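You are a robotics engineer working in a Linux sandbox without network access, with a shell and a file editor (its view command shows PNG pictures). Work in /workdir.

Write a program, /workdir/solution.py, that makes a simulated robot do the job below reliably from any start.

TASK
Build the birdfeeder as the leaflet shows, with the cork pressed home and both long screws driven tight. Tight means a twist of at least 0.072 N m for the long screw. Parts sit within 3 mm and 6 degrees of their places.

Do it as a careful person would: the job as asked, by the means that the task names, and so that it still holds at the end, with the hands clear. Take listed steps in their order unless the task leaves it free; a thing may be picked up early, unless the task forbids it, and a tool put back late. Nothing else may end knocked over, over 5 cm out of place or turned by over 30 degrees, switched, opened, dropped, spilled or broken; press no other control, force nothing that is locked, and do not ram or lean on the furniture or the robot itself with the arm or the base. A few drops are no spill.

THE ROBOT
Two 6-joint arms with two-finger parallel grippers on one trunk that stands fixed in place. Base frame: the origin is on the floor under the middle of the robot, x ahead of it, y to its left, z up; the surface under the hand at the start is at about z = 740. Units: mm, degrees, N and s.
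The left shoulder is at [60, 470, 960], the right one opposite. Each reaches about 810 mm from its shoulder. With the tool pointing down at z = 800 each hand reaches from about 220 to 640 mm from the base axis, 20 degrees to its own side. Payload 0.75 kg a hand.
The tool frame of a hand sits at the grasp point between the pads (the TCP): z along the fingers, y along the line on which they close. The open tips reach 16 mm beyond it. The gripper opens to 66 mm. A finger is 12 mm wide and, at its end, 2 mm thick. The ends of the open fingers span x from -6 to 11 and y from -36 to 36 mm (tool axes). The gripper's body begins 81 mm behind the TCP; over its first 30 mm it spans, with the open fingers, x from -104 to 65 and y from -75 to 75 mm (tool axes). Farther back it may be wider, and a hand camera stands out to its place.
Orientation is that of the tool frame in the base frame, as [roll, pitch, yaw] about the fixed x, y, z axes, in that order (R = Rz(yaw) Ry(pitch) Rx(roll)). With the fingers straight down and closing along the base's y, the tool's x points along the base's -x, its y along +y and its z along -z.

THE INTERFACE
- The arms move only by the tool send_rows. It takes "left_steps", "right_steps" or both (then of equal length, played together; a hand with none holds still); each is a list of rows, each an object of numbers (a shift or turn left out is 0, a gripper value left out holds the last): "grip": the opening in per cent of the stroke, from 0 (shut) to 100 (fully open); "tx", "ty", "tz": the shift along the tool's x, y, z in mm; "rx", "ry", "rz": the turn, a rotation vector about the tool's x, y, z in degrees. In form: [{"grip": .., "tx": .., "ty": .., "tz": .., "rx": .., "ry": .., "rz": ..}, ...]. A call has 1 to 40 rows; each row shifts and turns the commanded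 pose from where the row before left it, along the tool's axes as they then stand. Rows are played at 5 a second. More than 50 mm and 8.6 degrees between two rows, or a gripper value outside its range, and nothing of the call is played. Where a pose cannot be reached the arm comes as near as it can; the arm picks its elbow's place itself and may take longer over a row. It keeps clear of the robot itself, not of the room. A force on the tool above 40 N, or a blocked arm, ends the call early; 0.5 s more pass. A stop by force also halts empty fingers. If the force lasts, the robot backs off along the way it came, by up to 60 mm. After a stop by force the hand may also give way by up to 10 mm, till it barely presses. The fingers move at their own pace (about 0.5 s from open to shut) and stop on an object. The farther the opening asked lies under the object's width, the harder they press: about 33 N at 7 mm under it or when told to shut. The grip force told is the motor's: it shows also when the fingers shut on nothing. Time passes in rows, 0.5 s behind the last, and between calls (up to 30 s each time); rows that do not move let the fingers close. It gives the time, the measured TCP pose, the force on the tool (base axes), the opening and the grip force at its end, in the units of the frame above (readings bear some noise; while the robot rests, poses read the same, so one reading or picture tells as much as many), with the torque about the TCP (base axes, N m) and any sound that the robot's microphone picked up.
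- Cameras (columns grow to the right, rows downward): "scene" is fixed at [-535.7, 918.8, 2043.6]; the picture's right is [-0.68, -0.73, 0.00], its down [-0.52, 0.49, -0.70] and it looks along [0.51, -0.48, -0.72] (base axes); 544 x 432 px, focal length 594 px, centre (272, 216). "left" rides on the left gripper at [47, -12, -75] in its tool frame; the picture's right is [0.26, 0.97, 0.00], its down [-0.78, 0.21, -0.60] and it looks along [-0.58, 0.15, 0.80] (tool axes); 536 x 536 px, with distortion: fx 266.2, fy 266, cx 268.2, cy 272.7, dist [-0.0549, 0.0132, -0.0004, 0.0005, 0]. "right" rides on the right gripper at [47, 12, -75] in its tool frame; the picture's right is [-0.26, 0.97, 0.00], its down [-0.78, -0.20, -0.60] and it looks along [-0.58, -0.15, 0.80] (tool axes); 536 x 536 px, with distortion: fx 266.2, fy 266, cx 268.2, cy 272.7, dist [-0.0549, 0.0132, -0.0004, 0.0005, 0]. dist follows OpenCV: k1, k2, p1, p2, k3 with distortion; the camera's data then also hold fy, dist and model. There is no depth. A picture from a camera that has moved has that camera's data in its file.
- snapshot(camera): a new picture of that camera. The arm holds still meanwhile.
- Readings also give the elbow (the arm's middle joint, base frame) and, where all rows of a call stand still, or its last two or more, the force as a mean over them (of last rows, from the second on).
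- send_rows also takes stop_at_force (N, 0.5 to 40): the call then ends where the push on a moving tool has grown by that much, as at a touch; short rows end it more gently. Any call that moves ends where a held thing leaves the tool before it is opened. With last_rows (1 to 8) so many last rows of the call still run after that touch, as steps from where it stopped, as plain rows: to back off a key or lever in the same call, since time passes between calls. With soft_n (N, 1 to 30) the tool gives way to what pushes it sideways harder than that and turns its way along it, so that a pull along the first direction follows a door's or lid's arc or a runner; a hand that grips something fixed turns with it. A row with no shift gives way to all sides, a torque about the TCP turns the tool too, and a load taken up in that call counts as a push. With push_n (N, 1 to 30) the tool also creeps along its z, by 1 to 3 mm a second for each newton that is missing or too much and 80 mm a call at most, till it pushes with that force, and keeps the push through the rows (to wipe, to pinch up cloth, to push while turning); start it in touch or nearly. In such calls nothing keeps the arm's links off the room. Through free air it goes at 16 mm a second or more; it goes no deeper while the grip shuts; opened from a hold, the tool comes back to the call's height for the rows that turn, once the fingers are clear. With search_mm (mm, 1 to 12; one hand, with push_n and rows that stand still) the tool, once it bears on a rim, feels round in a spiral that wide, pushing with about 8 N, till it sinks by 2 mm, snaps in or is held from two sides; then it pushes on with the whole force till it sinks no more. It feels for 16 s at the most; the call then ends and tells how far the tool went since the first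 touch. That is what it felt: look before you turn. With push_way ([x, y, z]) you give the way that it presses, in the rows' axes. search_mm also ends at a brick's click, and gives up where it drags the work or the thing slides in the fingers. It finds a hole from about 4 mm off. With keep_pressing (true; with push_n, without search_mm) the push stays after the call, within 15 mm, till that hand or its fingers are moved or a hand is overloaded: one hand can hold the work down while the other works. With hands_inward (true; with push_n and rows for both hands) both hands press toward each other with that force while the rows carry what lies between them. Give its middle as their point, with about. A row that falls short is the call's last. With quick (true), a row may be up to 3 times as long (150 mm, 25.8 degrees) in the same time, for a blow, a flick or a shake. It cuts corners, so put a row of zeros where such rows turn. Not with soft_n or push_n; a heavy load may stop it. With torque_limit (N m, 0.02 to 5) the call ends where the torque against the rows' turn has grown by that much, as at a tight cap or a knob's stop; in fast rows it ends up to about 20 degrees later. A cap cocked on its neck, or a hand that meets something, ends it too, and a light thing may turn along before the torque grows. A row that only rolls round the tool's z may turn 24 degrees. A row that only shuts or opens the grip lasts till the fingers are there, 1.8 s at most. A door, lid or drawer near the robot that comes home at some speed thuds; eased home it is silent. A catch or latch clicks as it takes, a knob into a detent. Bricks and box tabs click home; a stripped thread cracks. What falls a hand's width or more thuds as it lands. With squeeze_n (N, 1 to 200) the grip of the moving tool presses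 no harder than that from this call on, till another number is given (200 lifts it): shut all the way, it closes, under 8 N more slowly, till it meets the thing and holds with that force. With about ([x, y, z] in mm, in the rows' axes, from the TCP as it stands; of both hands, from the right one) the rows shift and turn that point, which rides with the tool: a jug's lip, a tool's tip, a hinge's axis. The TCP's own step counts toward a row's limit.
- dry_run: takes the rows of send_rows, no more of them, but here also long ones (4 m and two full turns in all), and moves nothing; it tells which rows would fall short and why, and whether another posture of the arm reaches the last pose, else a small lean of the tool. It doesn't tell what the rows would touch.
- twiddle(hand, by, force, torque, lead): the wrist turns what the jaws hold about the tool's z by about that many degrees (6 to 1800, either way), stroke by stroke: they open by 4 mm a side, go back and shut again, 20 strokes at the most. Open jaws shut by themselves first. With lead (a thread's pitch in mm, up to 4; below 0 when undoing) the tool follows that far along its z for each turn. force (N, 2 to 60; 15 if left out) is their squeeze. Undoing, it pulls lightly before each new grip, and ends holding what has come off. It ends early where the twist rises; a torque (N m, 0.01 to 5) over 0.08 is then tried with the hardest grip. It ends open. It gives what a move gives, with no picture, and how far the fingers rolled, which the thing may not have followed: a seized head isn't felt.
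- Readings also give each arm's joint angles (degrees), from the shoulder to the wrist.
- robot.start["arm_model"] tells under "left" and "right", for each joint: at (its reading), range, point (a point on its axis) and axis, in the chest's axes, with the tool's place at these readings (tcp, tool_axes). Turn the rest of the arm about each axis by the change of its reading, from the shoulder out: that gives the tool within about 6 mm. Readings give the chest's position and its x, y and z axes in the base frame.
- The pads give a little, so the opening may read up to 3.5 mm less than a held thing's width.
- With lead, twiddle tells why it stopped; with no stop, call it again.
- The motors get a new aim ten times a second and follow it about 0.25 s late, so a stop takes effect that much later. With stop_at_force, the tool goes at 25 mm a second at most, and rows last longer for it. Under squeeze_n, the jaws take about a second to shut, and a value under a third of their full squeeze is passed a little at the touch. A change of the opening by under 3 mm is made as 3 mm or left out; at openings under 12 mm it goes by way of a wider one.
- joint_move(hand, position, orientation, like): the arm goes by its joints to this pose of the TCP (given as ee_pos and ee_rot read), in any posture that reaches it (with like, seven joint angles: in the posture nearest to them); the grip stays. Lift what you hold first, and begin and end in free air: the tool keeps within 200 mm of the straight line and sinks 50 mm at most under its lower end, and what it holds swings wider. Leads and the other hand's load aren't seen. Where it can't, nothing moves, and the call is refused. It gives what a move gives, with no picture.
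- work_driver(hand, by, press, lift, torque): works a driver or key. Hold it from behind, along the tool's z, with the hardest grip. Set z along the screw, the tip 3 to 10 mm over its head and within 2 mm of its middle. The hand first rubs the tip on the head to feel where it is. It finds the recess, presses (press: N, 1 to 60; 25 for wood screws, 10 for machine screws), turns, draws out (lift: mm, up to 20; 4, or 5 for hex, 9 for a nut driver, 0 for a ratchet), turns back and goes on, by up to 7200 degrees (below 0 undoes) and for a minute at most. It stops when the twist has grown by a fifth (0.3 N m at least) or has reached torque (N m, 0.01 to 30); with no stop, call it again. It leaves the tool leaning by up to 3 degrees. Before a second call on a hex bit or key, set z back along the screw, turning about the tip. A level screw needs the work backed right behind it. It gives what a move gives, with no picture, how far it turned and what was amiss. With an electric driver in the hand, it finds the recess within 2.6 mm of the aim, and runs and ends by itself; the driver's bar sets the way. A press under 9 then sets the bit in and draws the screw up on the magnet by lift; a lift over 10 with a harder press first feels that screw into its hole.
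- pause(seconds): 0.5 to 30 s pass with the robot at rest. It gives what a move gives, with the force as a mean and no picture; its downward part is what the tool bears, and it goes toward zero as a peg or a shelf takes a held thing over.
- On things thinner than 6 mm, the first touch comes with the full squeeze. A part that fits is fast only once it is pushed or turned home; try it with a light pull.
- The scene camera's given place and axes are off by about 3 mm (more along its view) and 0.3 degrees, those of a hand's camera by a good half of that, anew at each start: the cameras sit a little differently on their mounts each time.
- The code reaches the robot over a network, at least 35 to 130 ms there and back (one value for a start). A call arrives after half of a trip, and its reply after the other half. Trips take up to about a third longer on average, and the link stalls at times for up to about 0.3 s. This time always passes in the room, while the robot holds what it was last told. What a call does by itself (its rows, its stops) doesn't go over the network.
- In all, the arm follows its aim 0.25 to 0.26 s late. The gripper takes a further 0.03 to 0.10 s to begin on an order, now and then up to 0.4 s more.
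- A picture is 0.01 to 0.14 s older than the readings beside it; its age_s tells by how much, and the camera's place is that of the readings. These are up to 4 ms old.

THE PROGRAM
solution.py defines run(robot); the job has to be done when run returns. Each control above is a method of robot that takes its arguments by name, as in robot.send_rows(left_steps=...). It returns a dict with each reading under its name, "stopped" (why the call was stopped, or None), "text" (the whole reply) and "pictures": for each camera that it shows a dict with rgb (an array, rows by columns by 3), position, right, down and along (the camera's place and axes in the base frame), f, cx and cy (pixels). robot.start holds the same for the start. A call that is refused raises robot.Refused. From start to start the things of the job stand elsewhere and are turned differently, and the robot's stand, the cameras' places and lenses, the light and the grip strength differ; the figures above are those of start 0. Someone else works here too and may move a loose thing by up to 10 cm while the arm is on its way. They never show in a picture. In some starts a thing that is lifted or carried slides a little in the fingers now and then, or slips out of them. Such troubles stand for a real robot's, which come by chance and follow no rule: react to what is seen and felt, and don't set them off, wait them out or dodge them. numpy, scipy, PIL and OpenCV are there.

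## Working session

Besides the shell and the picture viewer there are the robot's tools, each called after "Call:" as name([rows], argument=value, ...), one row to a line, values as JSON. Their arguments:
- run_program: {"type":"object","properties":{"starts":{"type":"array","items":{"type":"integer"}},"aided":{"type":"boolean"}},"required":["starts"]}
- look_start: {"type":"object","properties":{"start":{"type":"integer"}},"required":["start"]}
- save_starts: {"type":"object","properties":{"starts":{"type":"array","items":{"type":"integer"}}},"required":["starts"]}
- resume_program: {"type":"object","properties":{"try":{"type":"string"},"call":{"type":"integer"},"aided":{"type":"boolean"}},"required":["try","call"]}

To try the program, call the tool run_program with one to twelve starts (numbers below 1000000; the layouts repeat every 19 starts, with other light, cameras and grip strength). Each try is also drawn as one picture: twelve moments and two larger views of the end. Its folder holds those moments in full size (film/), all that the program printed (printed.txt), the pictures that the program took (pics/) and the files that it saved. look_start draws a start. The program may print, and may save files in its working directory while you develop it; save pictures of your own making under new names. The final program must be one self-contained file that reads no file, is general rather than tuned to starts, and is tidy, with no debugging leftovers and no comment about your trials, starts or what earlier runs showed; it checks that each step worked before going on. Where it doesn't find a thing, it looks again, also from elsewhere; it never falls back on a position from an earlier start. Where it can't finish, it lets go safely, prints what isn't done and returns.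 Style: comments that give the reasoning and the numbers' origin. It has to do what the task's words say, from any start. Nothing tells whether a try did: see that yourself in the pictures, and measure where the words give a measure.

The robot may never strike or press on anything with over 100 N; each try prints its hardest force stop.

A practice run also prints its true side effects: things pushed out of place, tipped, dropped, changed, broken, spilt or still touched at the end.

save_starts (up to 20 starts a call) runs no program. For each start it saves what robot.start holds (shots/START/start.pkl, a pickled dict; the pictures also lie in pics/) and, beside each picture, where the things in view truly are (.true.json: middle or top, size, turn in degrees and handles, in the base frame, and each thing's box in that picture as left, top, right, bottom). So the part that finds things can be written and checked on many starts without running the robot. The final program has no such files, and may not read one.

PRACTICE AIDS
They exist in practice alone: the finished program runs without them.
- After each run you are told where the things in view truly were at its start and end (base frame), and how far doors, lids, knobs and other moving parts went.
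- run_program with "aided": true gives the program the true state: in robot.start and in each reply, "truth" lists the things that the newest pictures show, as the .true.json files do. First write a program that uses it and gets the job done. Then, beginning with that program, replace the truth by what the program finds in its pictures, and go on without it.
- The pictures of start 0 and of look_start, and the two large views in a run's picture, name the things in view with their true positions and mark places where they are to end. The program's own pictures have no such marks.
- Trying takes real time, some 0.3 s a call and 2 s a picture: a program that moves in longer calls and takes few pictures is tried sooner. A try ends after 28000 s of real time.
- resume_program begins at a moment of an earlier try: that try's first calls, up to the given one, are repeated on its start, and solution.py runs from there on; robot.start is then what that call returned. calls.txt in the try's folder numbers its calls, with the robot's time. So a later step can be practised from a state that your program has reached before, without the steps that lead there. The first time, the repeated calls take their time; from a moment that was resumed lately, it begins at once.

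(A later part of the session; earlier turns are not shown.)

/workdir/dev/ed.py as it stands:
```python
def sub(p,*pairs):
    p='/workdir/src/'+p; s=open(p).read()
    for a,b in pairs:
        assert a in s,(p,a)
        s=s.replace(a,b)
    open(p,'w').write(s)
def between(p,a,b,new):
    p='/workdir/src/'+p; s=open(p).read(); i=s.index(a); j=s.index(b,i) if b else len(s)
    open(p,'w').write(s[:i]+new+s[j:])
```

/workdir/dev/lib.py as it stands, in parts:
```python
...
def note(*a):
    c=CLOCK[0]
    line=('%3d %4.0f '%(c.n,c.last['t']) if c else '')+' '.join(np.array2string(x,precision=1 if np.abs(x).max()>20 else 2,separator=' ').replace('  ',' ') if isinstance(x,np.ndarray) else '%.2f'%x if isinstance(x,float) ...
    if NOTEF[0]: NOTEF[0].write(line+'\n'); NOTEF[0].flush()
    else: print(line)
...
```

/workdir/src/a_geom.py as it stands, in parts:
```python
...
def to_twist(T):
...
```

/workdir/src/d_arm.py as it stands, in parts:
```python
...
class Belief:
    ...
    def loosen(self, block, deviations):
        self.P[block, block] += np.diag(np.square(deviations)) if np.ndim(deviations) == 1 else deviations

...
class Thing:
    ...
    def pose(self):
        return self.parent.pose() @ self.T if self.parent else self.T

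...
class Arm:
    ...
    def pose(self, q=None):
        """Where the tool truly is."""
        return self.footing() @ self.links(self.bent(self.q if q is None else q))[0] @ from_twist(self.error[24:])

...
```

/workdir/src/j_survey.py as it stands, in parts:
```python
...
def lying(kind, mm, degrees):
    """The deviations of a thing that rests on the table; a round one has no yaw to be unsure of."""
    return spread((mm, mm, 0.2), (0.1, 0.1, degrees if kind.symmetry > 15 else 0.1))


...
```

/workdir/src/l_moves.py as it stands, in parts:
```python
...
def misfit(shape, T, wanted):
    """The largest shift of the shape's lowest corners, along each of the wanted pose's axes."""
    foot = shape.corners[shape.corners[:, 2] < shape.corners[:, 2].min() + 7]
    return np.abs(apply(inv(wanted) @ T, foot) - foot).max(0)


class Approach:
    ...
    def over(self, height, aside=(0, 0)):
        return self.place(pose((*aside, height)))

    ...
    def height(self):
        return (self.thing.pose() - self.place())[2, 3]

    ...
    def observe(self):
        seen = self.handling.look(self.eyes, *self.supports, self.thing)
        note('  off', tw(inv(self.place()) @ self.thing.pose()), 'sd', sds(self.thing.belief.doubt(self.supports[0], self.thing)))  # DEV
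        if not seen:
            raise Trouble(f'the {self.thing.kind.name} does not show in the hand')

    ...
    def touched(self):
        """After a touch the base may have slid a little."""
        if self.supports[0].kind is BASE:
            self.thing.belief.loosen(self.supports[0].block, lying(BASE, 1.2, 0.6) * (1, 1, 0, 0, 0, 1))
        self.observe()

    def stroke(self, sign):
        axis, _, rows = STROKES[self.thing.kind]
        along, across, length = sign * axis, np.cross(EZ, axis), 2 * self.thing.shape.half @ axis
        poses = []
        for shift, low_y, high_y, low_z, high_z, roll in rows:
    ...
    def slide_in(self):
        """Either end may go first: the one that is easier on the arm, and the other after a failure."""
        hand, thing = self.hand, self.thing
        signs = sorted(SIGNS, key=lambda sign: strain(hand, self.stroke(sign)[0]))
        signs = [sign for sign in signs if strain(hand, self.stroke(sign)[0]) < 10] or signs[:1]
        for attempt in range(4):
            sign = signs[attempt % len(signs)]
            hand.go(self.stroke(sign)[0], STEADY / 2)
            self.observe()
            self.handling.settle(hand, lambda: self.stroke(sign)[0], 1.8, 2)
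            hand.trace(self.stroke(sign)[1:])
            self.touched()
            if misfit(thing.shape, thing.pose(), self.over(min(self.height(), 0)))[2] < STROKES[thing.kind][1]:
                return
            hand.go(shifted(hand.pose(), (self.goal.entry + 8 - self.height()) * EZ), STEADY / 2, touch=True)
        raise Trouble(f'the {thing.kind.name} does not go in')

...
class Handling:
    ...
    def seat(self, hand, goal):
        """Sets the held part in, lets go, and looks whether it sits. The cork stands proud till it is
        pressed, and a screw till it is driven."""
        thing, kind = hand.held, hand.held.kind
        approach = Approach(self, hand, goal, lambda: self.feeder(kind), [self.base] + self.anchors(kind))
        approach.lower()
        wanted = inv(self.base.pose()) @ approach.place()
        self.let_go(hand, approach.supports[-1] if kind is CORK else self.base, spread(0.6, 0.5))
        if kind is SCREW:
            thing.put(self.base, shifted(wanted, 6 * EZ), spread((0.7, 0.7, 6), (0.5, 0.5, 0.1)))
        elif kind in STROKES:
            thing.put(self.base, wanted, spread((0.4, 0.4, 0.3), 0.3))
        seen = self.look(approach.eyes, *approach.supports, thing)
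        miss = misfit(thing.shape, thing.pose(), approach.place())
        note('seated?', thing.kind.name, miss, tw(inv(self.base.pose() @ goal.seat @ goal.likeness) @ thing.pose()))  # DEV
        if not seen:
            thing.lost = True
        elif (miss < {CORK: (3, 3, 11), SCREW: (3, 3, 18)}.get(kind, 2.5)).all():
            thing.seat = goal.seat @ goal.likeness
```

View /workdir/tmp/a.png

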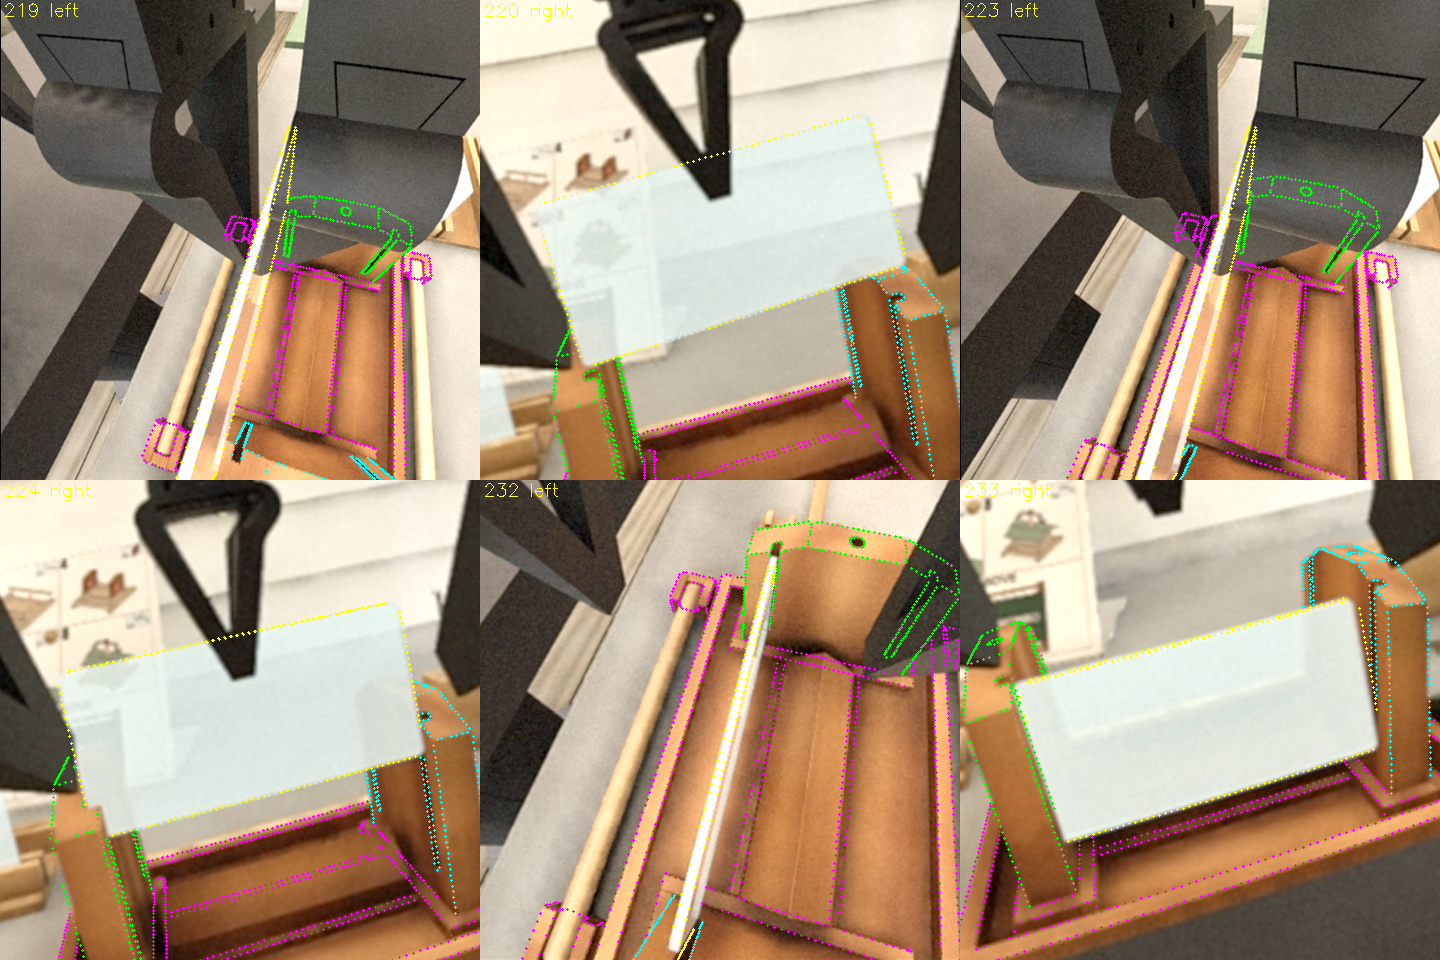

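```bash
cd /workdir && cat dev/ed.py && python - <<'E'
exec(open('dev/ed.py').read())
between('l_moves','    # A gable tips before the pane slides up','}\n\n\ndef offset','''    # A gable leans outward under a tenth of a newton and falls back by itself. So each end of a pane is
    # lowered clear of its gable, pushed against the face beside the groove, and swept sideways till the
    # groove falls onto it. The first end pushes its gable 7 mm out of the way to let the second down.
    PANE: (EX, 63.0, ((9, 3.5, 3.5, 78, 92, 0), (9, 3.5, 3.5, 63, 80, 0), (2, 3.5, 3.5, 63, 80, 0), (2, -3.5, 0, 63, 80, 0),
                      (-8, 0, 4, 62, 79, 0), (-8, 0, 4, 60, 62, 0), (-1, 0, 4, 60, 61, 0), (-1, 0, -4, 60, 60, 0),
                      (0, 0, 0, 57, 57, 0))),
''')
E
sed -n 8,26p src/l_moves.py; cat src/k_plan.py
```

```text
def sub(p,*pairs):
    p='/workdir/src/'+p; s=open(p).read()
    for a,b in pairs:
        assert a in s,(p,a)
        s=s.replace(a,b)
    open(p,'w').write(s)
def between(p,a,b,new):
    p='/workdir/src/'+p; s=open(p).read(); i=s.index(a); j=s.index(b,i) if b else len(s)
    open(p,'w').write(s[:i]+new+s[j:])
# For each kind: its long axis, the height below which it is safely in, and its poses over the seat as
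# (shift along, shift across at the low end and at the high end, height of each end, roll in degrees).
STROKES = {
    WEDGE: (EX, 3.8, ((3, 2.5, 2.5, 12, 19, 3), (3, 2.5, 2.5, 5.5, 12.5, 3), (-3, 2.5, 2.5, 5.5, 12.5, 3),
                      (-2, 2.5, 2.5, 2, 2, 3), (-1, -3, -3, 2, 2, 3), (0, 0, 0, 0, 0, 0))),
    PERCH: (EX, 5.0, ((3.5, 0, 0, 13, 22, 0), (3.5, 0, 0, 4, 13, 0), (-3.5, 0, 0, 4, 13, 0), (-2, 0, 0, 1, 2, 0),
                      (0, 0, 0, 0, 0, 0))),
    GABLE: (EY, 3.0, ((3, 2.5, 2.5, 12, 19.5, 3), (3, 2.5, 2.5, 6, 13.5, 3), (3, -3, -3, 5.5, 13, 3),
                      (-3, -1, -1, 5, 12.5, 1.5), (-2, 0, 0, 2, 4, 0), (0, 0, 0, -2, -2, 0))),
    # A gable tips before the pane slides up its shoulder. So each end passes over the groove's outer lip
    # (70 mm), meets the higher inner one (72 mm) and goes down; had it been too high, it slides in downhill.
    PANE: (EX, 63.0, ((3, 3, 3, 75, 85, 0), (3, 3, 3, 71, 81, 0), (3, -4, -4, 70.7, 80.7, 0), (3, -3, -3, 66, 76, 0),
                      (3, 2.5, 2.5, 65.5, 75.5, 0), (-2.5, 0, 3, 63, 75, 0), (-2.5, 0, 3, 62, 71, 0), (-2.5, 0, -4, 62, 70.7, 0),
                      (-2, 0, -3, 61, 66, 0), (-2, 0, 2.5, 60, 65.5, 0), (0, 0, 0, 57, 57, 0))),
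}


def offset(T, wanted):
    """How a pose lies against the wanted one: the shift in the room's axes, and the turn in degrees."""


# ----------------------------------------------------------------------------
# Plans: which hand takes a thing by which grasp, so that it can also put it in its place.
# ----------------------------------------------------------------------------
HOVER = 22.0   # mm over the entry at which a carried part is first measured
LOOK = 55.0    # mm farther back than just clear, from where a thing is first looked at


class Grasp:
    """T: the tool in the thing's frame; the fingers meet it at the point, `beyond` mm behind their ends.
    size: its width there. depth: how far the fingers must draw back to be clear of it. A flat thing
    that is taken askew is held by two edges only: that does for setting it aside, not for seating it."""

    def __init__(self, point, yaw, pitch, roll, size, opening, depth, cost=0.0, beyond=0.0, round_=False):
        self.contact = TIP - beyond * EZ
        self.T = pose(point, facing(yaw, pitch, roll)) @ pose(-self.contact)
        self.size, self.opening, self.depth = size, opening, depth / math.cos(pitch * DEG)
        self.cost = cost + (pitch / 28) ** 2 + (roll / (16 if round_ else 6)) ** 2
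        self.rough = abs(roll) > 6 and not round_

    def holds(self, width):
        """The opening reads up to 3.5 mm less than a held thing's width."""
        return max(self.size - (12 if self.rough else 4.5), 0.6) < width < self.size + 3


@functools.lru_cache(None)
def grasps(kind):
    """The fingers' ends are 10 mm wide, so a pitched hand is raised by 5 mm times the pitch's sine."""
    def both(*values):
        return sorted({s * value for value in values for s in SIGNS})

    def sin(degrees):
        return abs(math.sin(degrees * DEG))

    each, around = itertools.product, range(0, 360, 30)
    if kind is BASE:
        walls = [((x, s * 71), 0) for x in (-45, 0, 45) for s in SIGNS] + [((s * 106, y), 90) for y in (-30, 30) for s in SIGNS]
        return [Grasp((*at, 18.5 + 5 * sin(pitch)), yaw + flip, pitch, 0, 8, 22, 18)
                for (at, yaw), flip, pitch in each(walls, (0, 180), both(0, 15, 30))]
    if kind is WEDGE:
        return [Grasp((0, 0, max(7.3, 1.5 + 27.5 * sin(roll)) + 5 * sin(pitch)), yaw, pitch, roll, 40, 52, 34)
                for yaw, pitch, roll in each((0, 180), both(0, 10, 20, 30, 40), both(0, 4, 8, 18, 26, 32))]
    if kind is PERCH:
        # The lower finger must stay off the table, which leaves less of it beyond the perch's axis.
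        return [Grasp((0, 0, 0), yaw, pitch, roll, 12, opening, 18, round_=True,
                      beyond=min(3.5, 5.3 - (opening / 2 + 1.5) * sin(roll) - 5 * sin(pitch)))
                for yaw, pitch, roll in each((0, 180), both(0, 12, 24), both(0, 8, 16, 24)) for opening in [24 - abs(roll) / 4]]
    if kind is GABLE:
        return [Grasp((0, 0, 76), yaw, pitch, roll, 18, 36, 33)
                for yaw, pitch, roll in each((90, 270), both(0, 10, 20, 30), both(0, 5))]
    if kind is PANE:
        return [Grasp((0, 0, 50), yaw, pitch, 0, 3, 20, 27) for yaw, pitch in each((0, 180), both(0, 15, 30))]
    if kind is ROOF:
        return [Grasp((0, 0, 32 + 5 * sin(pitch)), yaw, pitch, roll, 44, 58, 19)
                for yaw, pitch, roll in each((0, 180), both(0, 12, 24, 34), both(0, 4))]
    if kind is CORK:
        return [Grasp((0, 0, 13.5 + 5 * sin(pitch)), yaw, pitch, 0, 34, 50, 19)
                for yaw, pitch in each(around, both(0, 12, 24, 36))]
    if kind is HANGER:
        # By the ring's faces; or by its rim, which lets the hand lean across the hanger.
        return ([Grasp((0, 0, 39.5 + 5 * sin(pitch)), yaw, pitch, 0, 4.8, 22, 31)
                 for yaw, pitch in each((0, 180), both(0, 12, 24, 36, 45))]
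                + [Grasp((0, 0, 49.7), yaw, pitch, 0, 25, 40, 28, cost=3, beyond=7)
                   for yaw, pitch in each((90, 270), both(12, 24, 36, 45))])
    if kind is SCREW:
        # From the side, under the head, so that the pads hold the shaft itself.
        return [Grasp((0, 0, 108), yaw, pitch, 0, 4, 24, 22, cost=-2, beyond=7) for yaw, pitch in each(around, both(40, 55))]
    # The driver, by its pads and with the TCP on its axis, as work_driver asks.
    return [Grasp((0, TIP[0] * s, 142 - TIP[2]), 90 * s, 0, 0, 42, 64, 90) for s in SIGNS]


def likenesses(kind):
    """The turns of a thing that make no difference to it."""
    if kind is PERCH:
        return [pose(axes=turn(EZ, yaw) @ turn(EX, roll)) for yaw in (0, 180) for roll in range(-32, 33, 8)]
    return [flat(0, 0, 0, yaw) for yaw in range(0, 360, max(kind.symmetry, 30))]


class Goal:
    """Where a thing is let go: `short` mm over the pose T, after it has come down by `entry`.
    seat: that place in the base's frame, if it is one of the feeder's."""

    def __init__(self, T, entry, seat=None, likeness=np.eye(4), short=0.0, cost=0.0):
        self.T, self.entry, self.seat, self.likeness, self.short, self.cost = T, entry, seat, likeness, short, cost


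def strain(hand, T):
    """A cost for a stretched arm, which sags, and for a wrist near straight or far rolled, which swings."""
    span = np.linalg.norm(T[:3, 3] - WRIST * T[:3, 2] - hand.shoulder)
    q = hand.joints_for(T) if span < REACH + 15 else None
    if q is None:
        return math.inf
    return (max(span - 550, 0) / 30) ** 2 + (max(30 - q[4], 0) / 12) ** 2 + (max(abs(q[3]) - 60, 0) / 30) ** 2


class Planner:
    """For one hand, in the room as it is; the other arm will make way."""

    def __init__(self, bench, hand, thing):
        self.hand, self.thing, self.memory = hand, thing, {}
        self.before, self.after = bench.space(hand, postures=[]), bench.space(hand, [thing], postures=[])

    def crowding(self, space, legs):
        """legs: (tool pose or None, opening, load)."""
        cost = 0.0
        for T, width, load in legs:
            q = None if T is None else self.hand.joints_for(T)
            cost += math.inf if q is None else space.crowding(q, width, load)
            if cost == math.inf:
                break
        return cost

    def taking(self, grasp):
        if grasp not in self.memory:
            hand, T = self.hand, self.thing.pose() @ grasp.T
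            self.memory[grasp] = self.crowding(self.before, (
                (T, grasp.opening, ()), (hand.standoff(T, grasp.depth), grasp.opening, ()),
                (hand.standoff(T, grasp.depth + LOOK), OPENING, ())))
            self.memory[grasp] += self.crowding(self.after, [(shifted(T, self.thing.kind.lift * EZ), grasp.size, ())])
        return self.memory[grasp]

    def placing(self, grasp, held, goal):
        T = shifted(goal.T @ held, goal.short * EZ)
        key = (np.rint(T[:3] * (20, 20, 20, 1)) + 0.0).tobytes()
        if key not in self.memory:
            opening, load = min(grasp.opening, grasp.size + 10), [(self.thing.shape, inv(held))]
            self.memory[key] = self.crowding(self.after, (
                (T, opening, ()), (shifted(goal.T @ held, (goal.entry + HOVER) * EZ), grasp.size, load),
                (self.hand.standoff(T, grasp.depth + 10), opening, ())))
        return self.memory[key]


def plan(bench, thing, goals, limit=40.0):
    """The hand, grasp and goal of least cost, or None. A thing that is held already keeps its grasp."""
    options, holder = [], thing.parent if thing.parent in bench.hands else None
    for hand in [holder] if holder else bench.hands:
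        planner = Planner(bench, hand, thing)
        for grasp in [hand.grasp] if holder else grasps(thing.kind):
            held = inv(thing.T) if holder else grasp.T
            cost = 0 if holder else grasp.cost + strain(hand, thing.pose() @ grasp.T)
            for goal in goals if cost < limit else ():
                if goal.seat is None or not grasp.rough:
                    hover = shifted(goal.T @ held, (goal.entry + HOVER) * EZ)
                    options.append((cost + goal.cost + strain(hand, hover), planner, grasp, held, goal))
    best = None
    for cost, planner, grasp, held, goal in sorted(options, key=lambda option: option[0]):
        if cost >= limit:
            break
        cost += 0 if holder else planner.taking(grasp)
        if cost < limit:
            cost += planner.placing(grasp, held, goal)
        if cost < limit:
            best, limit = (planner.hand, grasp, goal), cost
    if best: note('plan', thing.kind.name, best[0].name, 'cost', float(limit), 'grasp', tw(inv(DOWN_T) @ best[1].T)[3:], 'goal', best[2].T[:3, 3], yaw_of(best[2].T), best[2].short)  # DEV
    return best


def watch_points(bench, hand, thing, T, anchor, postures):
    """Joint angles, best first, from which the other hand's camera shows the held thing, then at the pose T,
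    against the anchor that it goes into; the holding hand will take up the postures."""
    watcher = bench.other(hand)
    space = bench.space(watcher, postures=postures)
    tool = T @ inv(thing.T)
    others = [(t.shape, t.pose()) for t in bench.things
              if t is not thing and t is not anchor and np.linalg.norm((t.pose() - T)[:2, 3]) < 280]
    subjects = [(thing.shape, T), (anchor.shape, anchor.pose())]
    corners = apply(T, thing.shape.corners)
    foot = corners[corners[:, 2] < corners[:, 2].min() + 7]
    moves = np.vstack([np.c_[np.eye(3), -skew(point)] * [[1], [1], [0.5]] for point in foot]) / math.sqrt(len(foot))

    def information(point, gripper):
        back, doubt = inv(point.pose()), 0
        for (shape, at), other in zip(subjects, subjects[::-1]):
            rows = point.visible(shape, back @ at, [(s, back @ To) for s, To in others + gripper + [other]], stride=3)
            weight = np.diag(spread(5, 5) ** -2.0)
            if len(rows) > 3:
                edges = Edges(point.lens, rows, back @ at, 3 * shape.step)
                weight = weight + edges.J.T @ (edges.weights(0.4)[:, None] * edges.J)
            doubt = doubt + adjoint(at) @ np.linalg.inv(weight) @ adjoint(at).T
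        return np.linalg.inv(doubt)

    own = information(Viewpoint(hand, postures[0], hand.width), [])
    point, camera = Viewpoint(watcher, watcher.q, OPENING), watcher.camera_on_hand()
    # The picture is freest some 12 degrees above its middle.
    sight = camera[:3, :3] @ (0, -math.sin(12 * DEG), math.cos(12 * DEG))
    candidates = [watcher.q] + [
        watcher.joints_for(pose(foot.mean(0) + 10 * EZ, facing(yaw, pitch)) @ pose(-distance * sight - camera[:3, 3]), margin=8)
        for yaw, pitch, distance in itertools.product(range(0, 360, 30), (15, 33, 50), (180, 250))]
    rated = []
    for point.q in candidates:
        if point.q is not None and point.q[4] > 15 and space.room(point.q, OPENING, enough=30) >= 30:
            doubt = moves @ np.linalg.inv(own + information(point, [(hand.gripper(), tool)])) @ moves.T
            effort = 1 + np.abs(point.q - watcher.q).max() / 1000 + 0.15 * (point.q is not watcher.q)
            rated.append(((math.sqrt(np.trace(doubt)) + 0.15) * effort, point.q))
    note('watch', 'own %.2f' % math.sqrt(np.trace(moves @ np.linalg.inv(own) @ moves.T)), 'with', np.sort([r[0] for r in rated])[:3])  # DEV
    return [q for _, q in sorted(rated, key=lambda rating: rating[0])]Traceback (most recent call last):
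  File "<stdin>", line 2, in <module>
  File "<string>", line 8, in between
FileNotFoundError: [Errno 2] No such file or directory: '/workdir/src/l_moves'
```

```bash
cd /workdir && sed -i "s#p='/workdir/src/'+p;#p='/workdir/src/'+p+('' if p.endswith('.py') else '.py');#" dev/ed.py && python - <<'E'
exec(open('dev/ed.py').read())
between('l_moves','    # A gable tips before the pane slides up','}\n\n\ndef offset','''    # A gable leans outward under a tenth of a newton and falls back by itself. So each end of a pane is
    # lowered clear of its gable, pushed against the face beside the groove, and swept sideways till the
    # groove falls onto it. The first end pushes its gable 7 mm out of the way to let the second down.
    PANE: (EX, 63.0, ((9, 3.5, 3.5, 78, 92, 0), (9, 3.5, 3.5, 63, 80, 0), (2, 3.5, 3.5, 63, 80, 0), (2, -3.5, 0, 63, 80, 0),
                      (-8, 0, 4, 62, 79, 0), (-8, 0, 4, 60, 62, 0), (-1, 0, 4, 60, 61, 0), (-1, 0, -4, 60, 60, 0),
                      (0, 0, 0, 57, 57, 0))),
''')
sub('l_moves',
('''            self.thing.belief.loosen(self.supports[0].block, lying(BASE, 1.2, 0.6) * (1, 1, 0, 0, 0, 1))
        self.observe()
''','''            self.thing.belief.loosen(self.supports[0].block, lying(BASE, 1.2, 0.6) * (1, 1, 0, 0, 0, 1))
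        self.observe()

    def splay(self):
        """The gables' outward lean in all, in degrees; a pane's end that has missed its groove makes 3.5 or more."""
        return -sum(to_twist(inv(t.seat) @ t.T)[4] for t in self.supports if t.kind is GABLE) / DEG
'''),
('''            if misfit(thing.shape, thing.pose(), self.over(min(self.height(), 0)))[2] < STROKES[thing.kind][1]:
                return
''','''            note('  splay', self.splay())  # DEV
            if misfit(thing.shape, thing.pose(), self.over(min(self.height(), 0)))[2] < STROKES[thing.kind][1] and self.splay() < 2:
                return
'''),
('''        elif (miss < {CORK: (3, 3, 11), SCREW: (3, 3, 18)}.get(kind, 2.5)).all():''','''        elif (miss < {CORK: (3, 3, 11), SCREW: (3, 3, 18)}.get(kind, 2.5)).all() and (kind is not PANE or approach.splay() < 2.5):'''))
E
cat tmp/cfg.json
```

```text
{"resume":"015_start20/ck203.pk"}
```

Call:
resume_program(try="015_start20", call=203, aided=true)

```text
start 20: the program ran to its end; ended at 878 s after 155 calls; force stops 0; side effects: none; picture: runs/018_start20/film.png
truly, at the start (base frame, mm): feeder base middle [467.0, 62.0, 754.0], turned 90.0 degrees; seed wedge middle [246.0, 108.0, 756.0], turned -82.0 degrees; feeder gable middle [495.0, 433.0, 790.0], turned -121.0 degrees; clear pane middle [460.0, 265.0, 782.0], turned -90.0 degrees; feeder perch middle [261.0, 302.0, 746.0], turned -89.0 degrees; feeder gable middle [364.0, 489.0, 790.0], turned -107.0 degrees; clear pane middle [520.0, 265.0, 782.0], turned -90.0 degrees; feeder perch middle [390.0, 337.0, 746.0], turned -88.0 degrees; green feeder roof middle [312.0, -206.0, 761.0], turned -90.0 degrees; feeder hanger middle [444.0, -233.0, 771.0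], turned -96.0 degrees; filler cork middle [489.0, -102.0, 752.0], turned 147.0 degrees; long screw middle [530.0, -160.0, 812.0], turned -90.0 degrees; long screw middle [530.0, -210.0, 812.0], turned -90.0 degrees; electric cross screwdriver middle [529.0, -333.0, 899.0], turned -90.0 degrees; cross screwdriver middle [530.0, -416.0, 841.0], turned -90.0 degrees; leaflet middle [749.0, 279.0, 873.0], turned -100.0 degrees
truly, at the end (base frame, mm): feeder base middle [339.0, 38.0, 754.0], turned 90.0 degrees; feeder gable middle [338.0, 113.0, 806.0], turned -89.0 degrees; feeder perch middle [245.0, 37.0, 756.0], turned 90.0 degrees; feeder perch middle [433.0, 38.0, 756.0], turned 90.0 degrees; green feeder roof middle [335.0, 38.0, 854.0], turned -90.0 degrees; feeder hanger middle [444.0, -233.0, 771.0], turned -96.0 degrees; filler cork middle [334.0, 38.0, 875.0], turned -153.0 degrees; long screw middle [530.0, -160.0, 812.0], turned -90.0 degrees; long screw middle [530.0, -210.0, 812.0], turned -90.0 degrees; cross screwdriver middle [530.0, -416.0, 841.0], turned -90.0 degrees; electric cross screwdriver middle [529.0, -333.0, 899.0], turned -90.0 degrees
truly, parts that move: electric cross screwdriver shaft turns from 0 (shut) to 360 (open) degrees: 0 at the start, 0 to 0 on the way, 0 at the end; way bar (green end pushed in: it drives in; red: o slides from -5 (shut) to 5 (open) mm: 5 at the start, 5 to 5 on the way, 5 at the end
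Traceback (most recent call last):
  File "/workdir/dev/harness.py", line 38, in run
    try: (main or (lambda j: j.run() if hasattr(j,'run') else j.build()))(job)
         ~~~~~~~~~~~~~~~~~~~~~~~~~~~~~~~~~~~~~~~~~~~~~~~~~~~~~~~~~~~~~~~~^^^^^
  File "/workdir/dev/harness.py", line 38, in <lambda>
    try: (main or (lambda j: j.run() if hasattr(j,'run') else j.build()))(job)
                                                              ~~~~~~~^^
  File "/workdir/src/m_job.py", line 312, in build
    self.press_cork()
    ~~~~~~~~~~~~~~~^^
  File "/workdir/src/m_job.py", line 228, in press_cork
    self.persist('pressing the cork', home, step, 4)
    ~~~~~~~~~~~~^^^^^^^^^^^^^^^^^^^^^^^^^^^^^^^^^^^^
  File "/workdir/src/m_job.py", line 67, in persist
    raise Trouble(f'gave up on {what}')
sol.Trouble: gave up on pressing the cork

calls 358 sim 878 real 349 cpu 23
```

```bash
cd /workdir && grep -v '  see\|settle' runs/018_start20/notes.txt | cut -c1-150; grep -n 'see' runs/018_start20/notes.txt | tail -22 | cut -c1-120
```

```text
203  528 ===== the pane
203  528 plan pane left cost 0.14 grasp [0. 0. 0.] goal [304.4 34.7 778.4] 90.33 0
211  554 grip pane 1.90 [ 0.25 -0.17 -0.28 -0.02 -0.  0.12]
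214  564 watch own 8.12 with [2.56 2.74 3.13]
218  575   off [ 1.6 1.7 96.3 0.3 -0.2 -0.2] sd [0.26 0.16 0.18 0.1 0.2 0.12]
221  580   off [-7.5 6.1 86.9 0.2 5.4 -0.3] sd [0.19 0.16 0.16 0.08 0.14 0.1 ]
225  590   off [ 1.8 0.3 56.1 0.1 -0.2 -0. ] sd [0.17 0.11 0.12 0.07 0.12 0.09]
225  590   splay -0.46
226  594   go 37.38 [ 1.42 -0.34 -0.9 -0.01 -0.28 -0.24]
227  597   go 18.69 [ 1.32 -0.41 1.41 0.04 -0.2  0. ]
228  600   go 0.00 [ 0.97 -0.3  0.72 -0.13 0.05 0.08]
234  606 seated? pane [0.  0.65 0.18] [ 0.07 0.51 -0.14 -0.13 -0.02 0.13]
234  606 ===== the pane
234  606 plan pane left cost 0.34 grasp [0. 0. 0.] goal [376.1 35.4 778.4] 90.35 0
240  620 grip pane 1.90 [-0.38 0.38 -0.98 0.08 -0.07 0.05]
243  629 watch own 2.78 with [0.88 0.96 1.18]
245  629   off [ 2.1 3.5 97.7 0.4 -0.4 -0.2] sd [0.29 0.15 0.2 0.1 0.25 0.13]
248  634   off [-9.5 -1.5 87. -0.  5.6 -0.4] sd [0.21 0.13 0.17 0.08 0.18 0.11]
253  646   off [ 2.2 -0.7 58.1 -0. -0.  0.1] sd [0.18 0.12 0.14 0.07 0.14 0.1 ]
253  646   splay 0.76
254  650   go 38.74 [ 0.94 -0.07 0.79 -0.06 0.01 0.06]
255  653   go 19.37 [ 1.08 -0.26 0.02 -0.1 -0.11 -0.08]
256  655   go 0.00 [ 0.89 -0.1  0.8 -0.15 0.05 -0.01]
262  662 seated? pane [0.48 1.15 0.42] [-0.41 1.13 0.39 -0.14 -0.06 0.02]
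262  662 ===== the roof
262  662 plan roof right cost 1.38 grasp [ 18.8  0. -179. ] goal [339.9 35.2 832.1] 90.36 0
269  681 grip roof 43.50 [ 1.09 0.59 -2.02 -0.28 0.11 -0.11]
274  703 watch own 19.92 with [ 8.29 15.34]
278  713   off [-0. -2. 28.2 0.4 0.2 0.1] sd [0.18 0.25 0.14 0.08 0.06 0.1 ]
279  718   go 5 [ 0.34 -0.59 -3.13 0.06 0.35 0.21]
281  718   off [ 1.45 -1.43 2.12 0.08 0.28 0.08] sd [0.14 0.21 0.13 0.07 0.06 0.09]
282  722   go 4 [ 0.55 -0.32 1.24 -0.03 -0.01 -0.09]
283  724   go -2 [ 0.58 -0.39 2.13 -0.02 0.09 -0.17]
285  724   off [ 1.22 -1.11 0.31 0.08 0.09 -0.13] sd [0.14 0.2 0.12 0.06 0.05 0.11]
286  727   go 4 [-0.68 0.66 -0.87 0.19 0.25 -0.05]
287  729   go -2 [ 0.6 -0.31 2.07 0.07 -0.05 -0.14]
289  729   off [ 0.81 -0.65 0.3  0.17 0.06 -0.14] sd [0.14 0.2 0.11 0.06 0.05 0.11]
295  736 seated? roof [0.96 0.5 0.26] [ 0.94 -0.44 0.13 0.08 -0.01 -0.03]
295  736 ===== the cork
295  736 plan cork right cost 3.88 grasp [ 0. -12.  0.] goal [340.2 35.9 862. ] 60.30 0
302  754 grip cork 32.10 [-0.86 0.56 0.76 -0.26 -0.3  0.03]
305  764 watch own 1.29 with [1.02 1.24 1.43]
307  764   off [-0.4 -0.8 33.7 -0.4 -1. -0.2] sd [0.34 0.3 0.21 0.86 0.81 1.58]
308  769   go 15 [-1.26 -2.33 -0.16 -0.18 0.13 -0.26]
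309  771   go 15 [ 0.58 -1.62 4.03 -0.1  0.02 -0.27]
310  773   go 15 [-1.51 1.27 -2.79 0.03 0.31 -0.02]
312  773   off [-1.88 0.31 11.85 -0.01 0.27 -0.06] sd [0.25 0.24 0.16 0.65 0.58 1.57]
313  776   go 15 [ 1.18 1.35 0.08 -0.04 0.22 -0.05]
314  779   go 5 [ 1.94 0.91 5.27 0.11 -0.59 -0.14]
315  781   go 15 [ 0.87 0.12 1.28 -0.07 -0.28 -0.13]
316  784   go 5 [-0.54 0.46 -1.95 0.06 0.02 -0.15]
322  790 seated? cork [0.43 0.36 2.15] [ 0.65 -0.41 2.03 -0.4 -0.53 -0.13]
322  790 ===== pressing the cork
322  790 touch left 1.57 [0. 0. 0.]
329  812 press 16 None [3.9, -4.9, 19.1] [-0.35 2.4  4.39 2.98 1.59 -0.44]
330  815 heard snap
330  815 press 30 None [3.9, -5.8, 36.6] [-0.05 1.85 4.18 5.12 2.59 -0.62]
334  819 pressed [-0.3 3.2 31.8] [ 0.86 -0.59 0.12 0.02 -0.04 0.1 ]
334  819 ===== pressing the cork
334  819 touch left 1.57 [0. 0. 0.]
343  833 pressed [-0.3 4.1 32.1] [ 0.86 -0.59 0.12 0.03 -0.04 0.1 ]
343  833 ===== pressing the cork
343  833 touch left 1.57 [ 0.  0. -90.]
355  864 pressed [-0.8 4.6 31.8] [ 0.84 -0.56 0.12 0.04 -0.04 0.08]
355  864 ===== pressing the cork
355  864 touch left 1.57 [ 0. 0. 60.]
159:334  819   see l cork  162 [-1.74 3.24 -0.01 -5.74 -2.88 0.01]
163:336  822   see l base MOVED 0 > 31 [ 2.07 -1.6  0.  -0.  -0.  0.8 ]
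164:336  822   see l roof  0 [0. 0. 0. 0. 0. 0.]
165:336  822   see l cork  157 [-3.22 1.34 0.19 0.77 0.83 -1.34]
166:338  826   see l base  34 [-0.03 -0.04 -0.02 -0.01 0.  0.03]
167:338  826   see l roof  0 [0. 0. 0. 0. 0. 0.]
168:338  826   see l cork  146 [-0.19 0.21 -0.11 1.07 0.66 0.02]
171:343  833   see l base  31 [ 0.05 -0.03 -0.  -0.  -0.  -0.01]
172:343  833   see l roof  0 [0. 0. 0. 0. 0. 0.]
173:343  833   see l cork  196 [-0.05 0.12 0.49 1.25 0.6 -0. ]
177:346  850   see l base  60 [ 0.89 -0.43 0.09 -0.09 -0.12 0.28]
178:346  850   see l roof  0 [0. 0. 0. 0. 0. 0.]
179:346  850   see l cork  149 [-0.17 -0.06 -0.18 0.76 0.13 0.06]
180:348  853   see l base  62 [-0.18 0.04 -0.07 0.02 0.02 -0.05]
181:348  853   see l roof  0 [0. 0. 0. 0. 0. 0.]
182:348  853   see l cork  190 [-0.25 -0.07 -0.14 0.32 0.19 0.04]
187:355  864   see l base  65 [ 0.36 -0.05 0.08 -0.01 -0.03 0.03]
188:355  864   see l roof  0 [0. 0. 0. 0. 0. 0.]
189:355  864   see l cork  174 [-0.07 -0.02 -0.12 -0.28 0.13 -0. ]
193:358  878   see l base  0 [0. 0. 0. 0. 0. 0.]
194:358  878   see l roof MOVED 0 > 663 [-0.2  5.26 0.6  0.04 0.  0.24]
195:358  878   see l cork  0 [0. 0. 0. 0. 0. 0.]
```

```bash
cd /workdir && cat src/i_find.py src/j_survey.py
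```

```text
# ----------------------------------------------------------------------------
# Finding things. Edges and colours of several views are laid on level planes over the table: at a
# thing's own height the views agree. Its pattern is then slid and turned over these planes.
# ----------------------------------------------------------------------------
CELL, STOREY = 3.0, 4.0   # mm between the cells, and between the planes


@functools.lru_cache(None)
def pattern(kind, rest):
    """In a resting pose: points of the level edges seen from above with their tangents, points inside the
    thing, and points around it."""
    shape, T, random = kind.shape, kind.rests[rest], np.random.default_rng(0)
    eye = apply(inv(T), (0, 0, 5000))
    rows = shape.edges(eye)
    rows = rows[~shape.hides(eye, rows[:, :3] + unit(eye) + 0.2 * (rows[:, 6:9] + rows[:, 9:12]))]
    points, tangents = apply(T, rows[:, :3]), rows[:, 3:6] @ T[:3, :3].T
    level = random.permutation(np.flatnonzero(np.abs(tangents[:, 2]) < 0.5))[:110]
    cloud = shape.middle + (shape.half + 12) * random.uniform(-1, 1, (40000, 3))
    placed = apply(T, cloud)
    placed[:, 2] = np.rint(placed[:, 2] / (2 * STOREY)) * 2 * STOREY
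    depth = np.where(placed[:, 2] > 0, shape.distance(apply(inv(T), placed)), np.inf)
    return points[level], tangents[level], placed[depth < -1.2][:30], placed[(depth > 7) & (depth < 12)][:30]


class Chart:
    """The evidence of some views for things whose middle lies between the corners low and high. What the
    known solids cover counts as unseen, so that nothing is found twice."""

    def __init__(self, views, low, high, known=(), reach=125.0, blur=2.0):
        self.views, self.blur, self.rim = views, blur, int(reach / CELL)
        self.low = np.array(low, float)
        self.size = 4 * ((np.array(high) - self.low) // (4 * CELL)).astype(int) + 4
        self.corner, self.extent = self.low - self.rim * CELL, self.size + 2 * self.rim
        self.cameras, self.free, self.memory, rows = [view.pose() for view in views], [], {}, []
        for view, T in zip(views, self.cameras):
            blocked = view.blocked.copy()
            for shape, at in known:
                for prism in shape.prisms:
                    points = apply(inv(T) @ at, prism.corners)
                    if points[:, 2].max() > 10:
                        view.cover(blocked, points)
            self.free.append(1 - blocked.astype(np.float32))
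            pixel, ray, onward, clear = view.edgels
            ray, onward = ray @ T[:3, :3].T, onward @ T[:3, :3].T
            use = (ray[:, 2] < -0.25) & (blocked[pixel] == 0)
            run = ray[use, :2] / -ray[use, 2:]
            step = onward[use, :2] / -onward[use, 2:] - run
            angle, length = 2 * np.arctan2(step[:, 1], step[:, 0]), np.linalg.norm(step, axis=1) * clear[use]
            rows.append(np.c_[np.tile(T[:3, 3], (len(run), 1)), run, length * np.cos(angle), length * np.sin(angle)])
        self.edgels = np.vstack(rows)

    @staticmethod
    def trust(drop, run):
        """The weight of a sight that runs so far sideways for each millimetre that it drops."""
        return (drop > 20) * np.minimum(330 / np.maximum(drop, 20), 1.2) ** 2 / (1 + (run ** 2).sum(1)) ** 1.5

    def lay_out(self, images, z):
        """The weighted sum of an image for each view over a plane. Every fourth cell is projected."""
        if ('sights', z) not in self.memory:
            coarse = -(-self.extent // 4)
            grid = self.corner + CELL * (4 * np.stack(np.indices(coarse), -1).reshape(-1, 2) + 1.5)
            self.memory['sights', z] = sights = []
            for view, T in zip(self.views, self.cameras):
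                drop, points = T[2, 3] - TABLE - z, apply(inv(T), np.c_[grid, np.full(len(grid), TABLE + z)])
                weight = self.trust(drop, (grid - T[:2, 3]) / max(drop, 20)) * (points[:, 2] > 10)
                sights.append([part.astype(np.float32).reshape(*coarse, -1) for part in (view.lens.project(points), weight)])
        total = 0
        for image, free, sight in zip(images, self.free, self.memory['sights', z]):
            pixels, weight = (cv2.resize(part, None, fx=4, fy=4) for part in sight)
            total = total + weight * cv2.remap(image * free, pixels, None, cv2.INTER_LINEAR)
        return total[:self.extent[0], :self.extent[1]]

    def plane(self, name, z):
        """'seen': the sum of the views' weights. 'edges': two planes, for the cosine and the sine of twice
        an edge's heading, in which clutter cancels. Any other name: the share of that colour."""
        if (name, z) in self.memory:
            return self.memory[name, z]
        if name == 'seen':
            plane = self.lay_out([1] * len(self.views), z) + 0.12
        elif name == 'edges':
            eye, run, drop = self.edgels[:, :2], self.edgels[:, 3:5], self.edgels[:, 2] - TABLE - z
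            cell = np.rint((eye + run * drop[:, None] - self.corner) / CELL).astype(int)
            inside = ((cell >= 0) & (cell < self.extent)).all(1)
            weight = (self.trust(drop, run) * drop)[inside] * 2.5 * self.blur / CELL ** 2
            sums = [np.bincount(cell[inside] @ (self.extent[1], 1), weight * part, self.extent.prod())
                    for part in self.edgels[inside, 5:].T]
            plane = np.array([cv2.GaussianBlur(part.reshape(self.extent), (0, 0), self.blur / CELL) for part in sums])
            plane /= self.plane('seen', 2 * STOREY * round(z / (2 * STOREY)))
            plane = (plane / np.sqrt(0.3 + (plane ** 2).sum(0))).astype(np.float32)
        else:
            plane = self.lay_out([view.colours[name] for view in self.views], z) / self.plane('seen', z)
        self.memory[name, z] = plane
        return plane

    def scores(self, kind, rest, yaw):
        def add(total, plane, point, share):
            i, j = np.clip(np.rint(point[:2] / CELL).astype(int), -self.rim, self.rim) + self.rim
            cv2.scaleAdd(plane[i:i + self.size[0], j:j + self.size[1]], share, total, total)

        points, tangents, inside, around = (p @ turn(EZ, yaw).T for p in pattern(kind, rest))
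        edge, colour = np.zeros((2, *self.size), np.float32)
        for point, tangent in zip(points, tangents):
            angle = 2 * math.atan2(tangent[1], tangent[0])
            for plane, share in zip(self.plane('edges', STOREY * round(point[2] / STOREY)), (math.cos(angle), math.sin(angle))):
                add(edge, plane, point, share / len(points))
        for cloud, share in ((inside, 1), (around, -0.5)):
            for point in cloud:
                add(colour, self.plane(kind.colour, point[2]), point, share / len(cloud))
        return np.maximum(edge, 0) * np.maximum(colour, 0)

    def places(self, kind, count, yaws=(0, 180)):
        """The likeliest poses, best first, with their scores. The yaw goes in steps of 5 mm at the thing's ends."""
        yaws = np.arange(yaws[0], min(yaws[0] + kind.symmetry, yaws[1]), min(15, 300 / kind.shape.half[:2].max()))
        tries = list(itertools.product(range(len(kind.rests)), yaws))
        best, which = np.zeros(self.size, np.float32), np.zeros(self.size, int)
        for k, (rest, yaw) in enumerate(tries):
            score = self.scores(kind, rest, yaw)
            which[score > best] = k
            best = np.maximum(best, score)
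        peaks = np.argwhere((best == cv2.dilate(best, np.ones((9, 9)))) & (best > 0.005))
        found = []
        for peak in peaks[np.argsort(-best[tuple(peaks.T)])][:count]:
            rest, yaw = tries[which[tuple(peak)]]
            found.append((flat(*self.low + CELL * peak, TABLE, yaw) @ kind.rests[rest], best[tuple(peak)]))
        return found


# ----------------------------------------------------------------------------
# The survey: views from above, which calibrate the arms on the base and cover the table.
# ----------------------------------------------------------------------------
LOW, HIGH = (170, -500), (750, 590)   # the corners of the table's part that is within reach
CELLS = np.array([(x, y, TABLE + 15.0) for x in range(LOW[0] + 10, HIGH[0], 25) for y in range(LOW[1], HIGH[1], 25)])
# Large and plain things first: each hides its own edges from the search for the next.
STOCK = ((LEAFLET, 1), (ROOF, 1), (DRIVER, 1), (DRIVER_BLOCK, 1), (SCREW_BLOCK, 1), (PERCH_RACK, 1), (GABLE, 2), (WEDGE, 1),
         (PANE_RACK, 1), (PERCH, 2), (CORK, 1), (HANGER, 1))


def lying(kind, mm, degrees):
    """The deviations of a thing that rests on the table; a round one has no yaw to be unsure of."""
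    return spread((mm, mm, 0.2), (0.1, 0.1, degrees if kind.symmetry > 15 else 0.1))


class Survey:
    def __init__(self, bench):
        self.bench, self.views, self.base = bench, [], None
        self.seen = np.zeros(len(CELLS))
        self.outlooks = {hand: self.draw_outlooks(hand) for hand in bench.hands}

    def draw_outlooks(self, hand):
        """Viewpoints drawn at random high over the hand's side: joints, how well each cell shows, camera."""
        space, random, found = Space(hand, UNSEEN), np.random.default_rng(1), []
        point = Viewpoint(hand, hand.q, OPENING)
        while len(found) < 400:
            x, y, z, yaw, pitch, roll = random.uniform((200, -20, 1010, -130, -25, -20), (560, 560, 1090, 130, 35, 20))
            point.q = hand.joints_for(pose((x, y * hand.side, z), facing(yaw, pitch, roll)), margin=12)
            if point.q is not None and point.q[4] > 25 and abs(point.q[3]) < 70 and space.room(point.q, OPENING) >= BERTH:
                found.append((point.q, self.quality(point), point.pose()))
        return found

    @staticmethod
    def quality(point):
        """For each cell: 1 where a millimetre of it covers 0.6 pixels or more."""
        T = point.pose()
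        sight = CELLS - T[:3, 3]
        density = point.lens.focal[0] ** 2 * -sight[:, 2] / np.linalg.norm(sight, axis=1) ** 3
        return np.minimum(density / 0.6 ** 2, 1) * point.shows(apply(inv(T), CELLS))

    def view_from(self, hand, merit):
        """Takes a picture from the outlook of most merit for the way there. None is used twice."""
        outlooks = self.outlooks[hand]
        outlooks.sort(key=lambda outlook: merit(*outlook) / (1 + np.abs(outlook[0] - hand.q).max() / 250))
        q = outlooks.pop()[0]
        self.bench.make_way(hand, [q])
        self.bench.travel(hand, q, OPENING)
        self.views.append(self.bench.snap(hand))
        self.seen += self.quality(self.views[-1])
        return self.views[-1]

    def calibrate(self, hand):
        """Four views of the base from unlike postures. Till then the camera may be 6 degrees off, so the
        base is searched for in each picture anew."""
        point, postures = Viewpoint(hand, hand.q, OPENING), []
        middle = np.linalg.norm(CELLS[:, :2] - (460, 20), axis=1) < 200

        def merit(q, cells, camera):
            if self.base is None:
                return np.minimum(cells, np.maximum(1.2 - self.seen, 0.1))[middle].sum()
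            points = apply(inv(camera) @ self.base.T, BASE.shape.wire[::20])
            unlike = min([80] + [np.linalg.norm((q - p) * (1, 1, 1, 1.5, 1.5, 0.5)) for p in postures])
            return point.shows(points).mean() ** 3 / np.linalg.norm(points.mean(0)) * unlike

        for _ in range(9):
            if self.sight_base(self.view_from(hand, merit)):
                postures.append(hand.q)
            if len(postures) == 4:
                return
        raise Trouble(f'the {hand.name} camera did not find the base')

    def sight_base(self, view):
        centre, span = (np.array([460, 20]), 200) if self.base is None else (self.base.T[:2, 3], 110)
        for T, _ in Chart([view], centre - span, centre + span, blur=4).places(BASE, 2):
            guess, doubt = inv(view.pose()) @ T, np.diag(spread(20, 5) ** 2)
            match = view.match(BASE.shape, guess, doubt, search=12)
            if match and match.support > 0.55 and match.length > 600:
                if self.base is None:
                    self.base = self.bench.add(BASE, T, lying(BASE, 30, 10))
                elif np.linalg.norm((T - self.base.T)[:2, 3]) > 45:
                    self.base.put(None, T, lying(BASE, 30, 10))
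                turned = abs(wrap(yaw_of(T) - yaw_of(self.base.T))) > 90
                return self.bench.absorb([view], self.base, match.T @ flat(0, 0, 0, 180 * turned)) > 0
        return False

    def cover(self, hand, wanted, worth):
        """More views while one brings that many cells nearer to what is wanted of each."""
        def gain(q, cells, camera):
            return np.minimum(cells, np.maximum(wanted - self.seen, 0)).sum()

        while max(gain(*outlook) for outlook in self.outlooks[hand]) > worth:
            view = self.view_from(hand, gain)
            if self.base.parent is None and not self.base.lost:
                self.bench.absorb([view], self.base)

    def examine(self, kind, T):
        """The support that the four best views give to a thing near that pose, and the pose that they fit."""
        sights = []
        for view in self.views:
            expected, screens = inv(view.pose()) @ T, self.bench.screens(view)[:-1]
            rows = view.visible(kind.shape, expected, screens, stride=4)
            if len(rows) > 3:
                sights.append((Edges(view.lens, rows, expected, 4 * kind.shape.step).share.sum(), view, expected, screens))
        shown, due, twist = 1e-6, 100.0, np.zeros(6)
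        for _, view, expected, screens in sorted(sights, key=lambda sight: -sight[0])[:4]:
            match = view.match(kind.shape, expected, np.diag(spread((4, 4, 1.5), (0.4, 0.4, 3)) ** 2), screens)
            if match:
                shown, due = shown + match.length, due + match.length / max(match.support, 1e-3)
                twist += match.length * to_twist(inv(expected) @ match.T)
        return shown / due, T @ from_twist(twist / shown * (1, 1, 0, 0, 0, 1))

    def fits_in(self, kind, T):
        """No two things share a place, but for a driver's shaft and the hole in its block."""
        drivers = self.bench.of(DRIVER) if kind is DRIVER_BLOCK else []
        if drivers and np.abs(np.abs(apply(inv(T), drivers[0].pose()[:3, 3])[:2]) - (41.5, 0)).max() > 12:
            return False
        return all(gap(kind.shape, T, thing.shape, thing.pose(), 0) > -3.5
                   for thing in self.bench.things if not thing.missing() and thing not in drivers)

    def find(self, kind, count, low=LOW, high=HIGH):
        """Up to that many poses of things of the kind that are not known yet."""
        known = [(thing.shape, thing.pose()) for thing in self.bench.things if not thing.missing()]
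        if kind is LEAFLET:
            places = Chart(self.views, (600, -100), (900, 450), known, reach=220).places(kind, 12, (-125, -55))
        else:
            places = Chart(self.views, low, high, known).places(kind, 12)
        turns = (0, 180) if kind is GABLE else (0,)
        rated = []
        for T, score in places:
            # A clear favourite needs no rivals; the leaflet's long edge leaves it free to slide.
            sure = sum(support > 1.5 * kind.least for _, support, _ in rated) >= count
            if score < 0.04 or sure and score < (0.8 if kind is LEAFLET else 0.9) * places[count - 1][1]:
                break
            support, T = max((self.examine(kind, T @ flat(0, 0, 0, yaw)) for yaw in turns), key=lambda fit: fit[0])
            if support > kind.least and self.fits_in(kind, T):
                rated.append((score * support ** 2, support, T))
        found = []
        for merit, support, T in sorted(rated, key=lambda rating: -rating[0]):
            note('find', kind.name, merit / support ** 2, support, T[:3, 3], yaw_of(T))  # DEV
            if all(gap(kind.shape, T, kind.shape, other, 0) >= 0 and np.linalg.norm((T - other)[:3, 3]) > 10 for other in found):
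                found.append(T)
        return found[:count]

    def fill(self, holder):
        """Racks and blocks tell where their contents stand; the close look before a grasp confirms it."""
        add = self.bench.add
        if holder.kind is PANE_RACK:
            for s in SIGNS:
                add(PANE, pose((0, s * 30, 7.8)), spread((2, 0.5, 0.3), (1, 0.1, 0.3)), holder)
        elif holder.kind is SCREW_BLOCK:
            for s in SIGNS:
                add(SCREW, pose((s * 25, 0, 6)), spread(0.5, (0.7, 0.7, 0.1)), holder)
        elif holder.kind is DRIVER_BLOCK:
            driver, = self.bench.of(DRIVER)
            x = math.copysign(41.5, apply(inv(holder.T), driver.T[:3, 3])[0])
            driver.put(holder, pose((x, 0, 18)), spread(1, (0.7, 0.7, 3)))
            add(HAND_DRIVER, pose((-x, 0, 0)), spread(1, 1), holder)

    def take_stock(self):
        """Finds everything; while something is missing the table is covered more densely."""
        bench = self.bench
        bench.park(bench.right)
        for wanted in (1.8, 3.0, 4.2):
            for hand in bench.hands:
                if wanted < 2:
                    self.calibrate(hand)
                self.cover(hand, wanted * (CELLS[:, 1] > (0 if hand is bench.left else -np.inf)), 25)
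                bench.park(hand)
            for kind, count in STOCK:
                if len(bench.of(kind)) < count and (kind is not DRIVER_BLOCK or bench.of(DRIVER)):
                    for T in self.find(kind, count - len(bench.of(kind))):
                        self.fill(bench.add(kind, T, lying(kind, 3, 2)))
            missing = [kind.name for kind, count in STOCK if len(bench.of(kind)) < count]
            if not missing:
                bench.unseen = []
                return
        raise Trouble('not found: ' + ', '.join(missing))

    def find_again(self, thing):
        """Looks for a thing that is not where it was thought to be: around there first, then everywhere."""
        last, bench = thing.pose()[:2, 3], self.bench
        thing.lost, self.views, self.seen = True, [], np.zeros(len(CELLS))
        for reach, wanted in ((170, 1.8), (300, 2.5), (1200, 3.0)):
            near = np.abs(CELLS[:, :2] - last).max(1) < reach
            for hand in sorted(bench.hands, key=lambda hand: -hand.side * last[1]):
                if hand.held is None:
                    self.cover(hand, wanted * near, 0.08 * min(near.sum(), 300))
            for T in self.find(thing.kind, 1, np.maximum(last - reach, LOW), np.minimum(last + reach, HIGH)):
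                thing.put(None, T, lying(thing.kind, 3, 2))
                thing.lost = False
                return
        raise Trouble(f'the {thing.kind.name} is lost')
```

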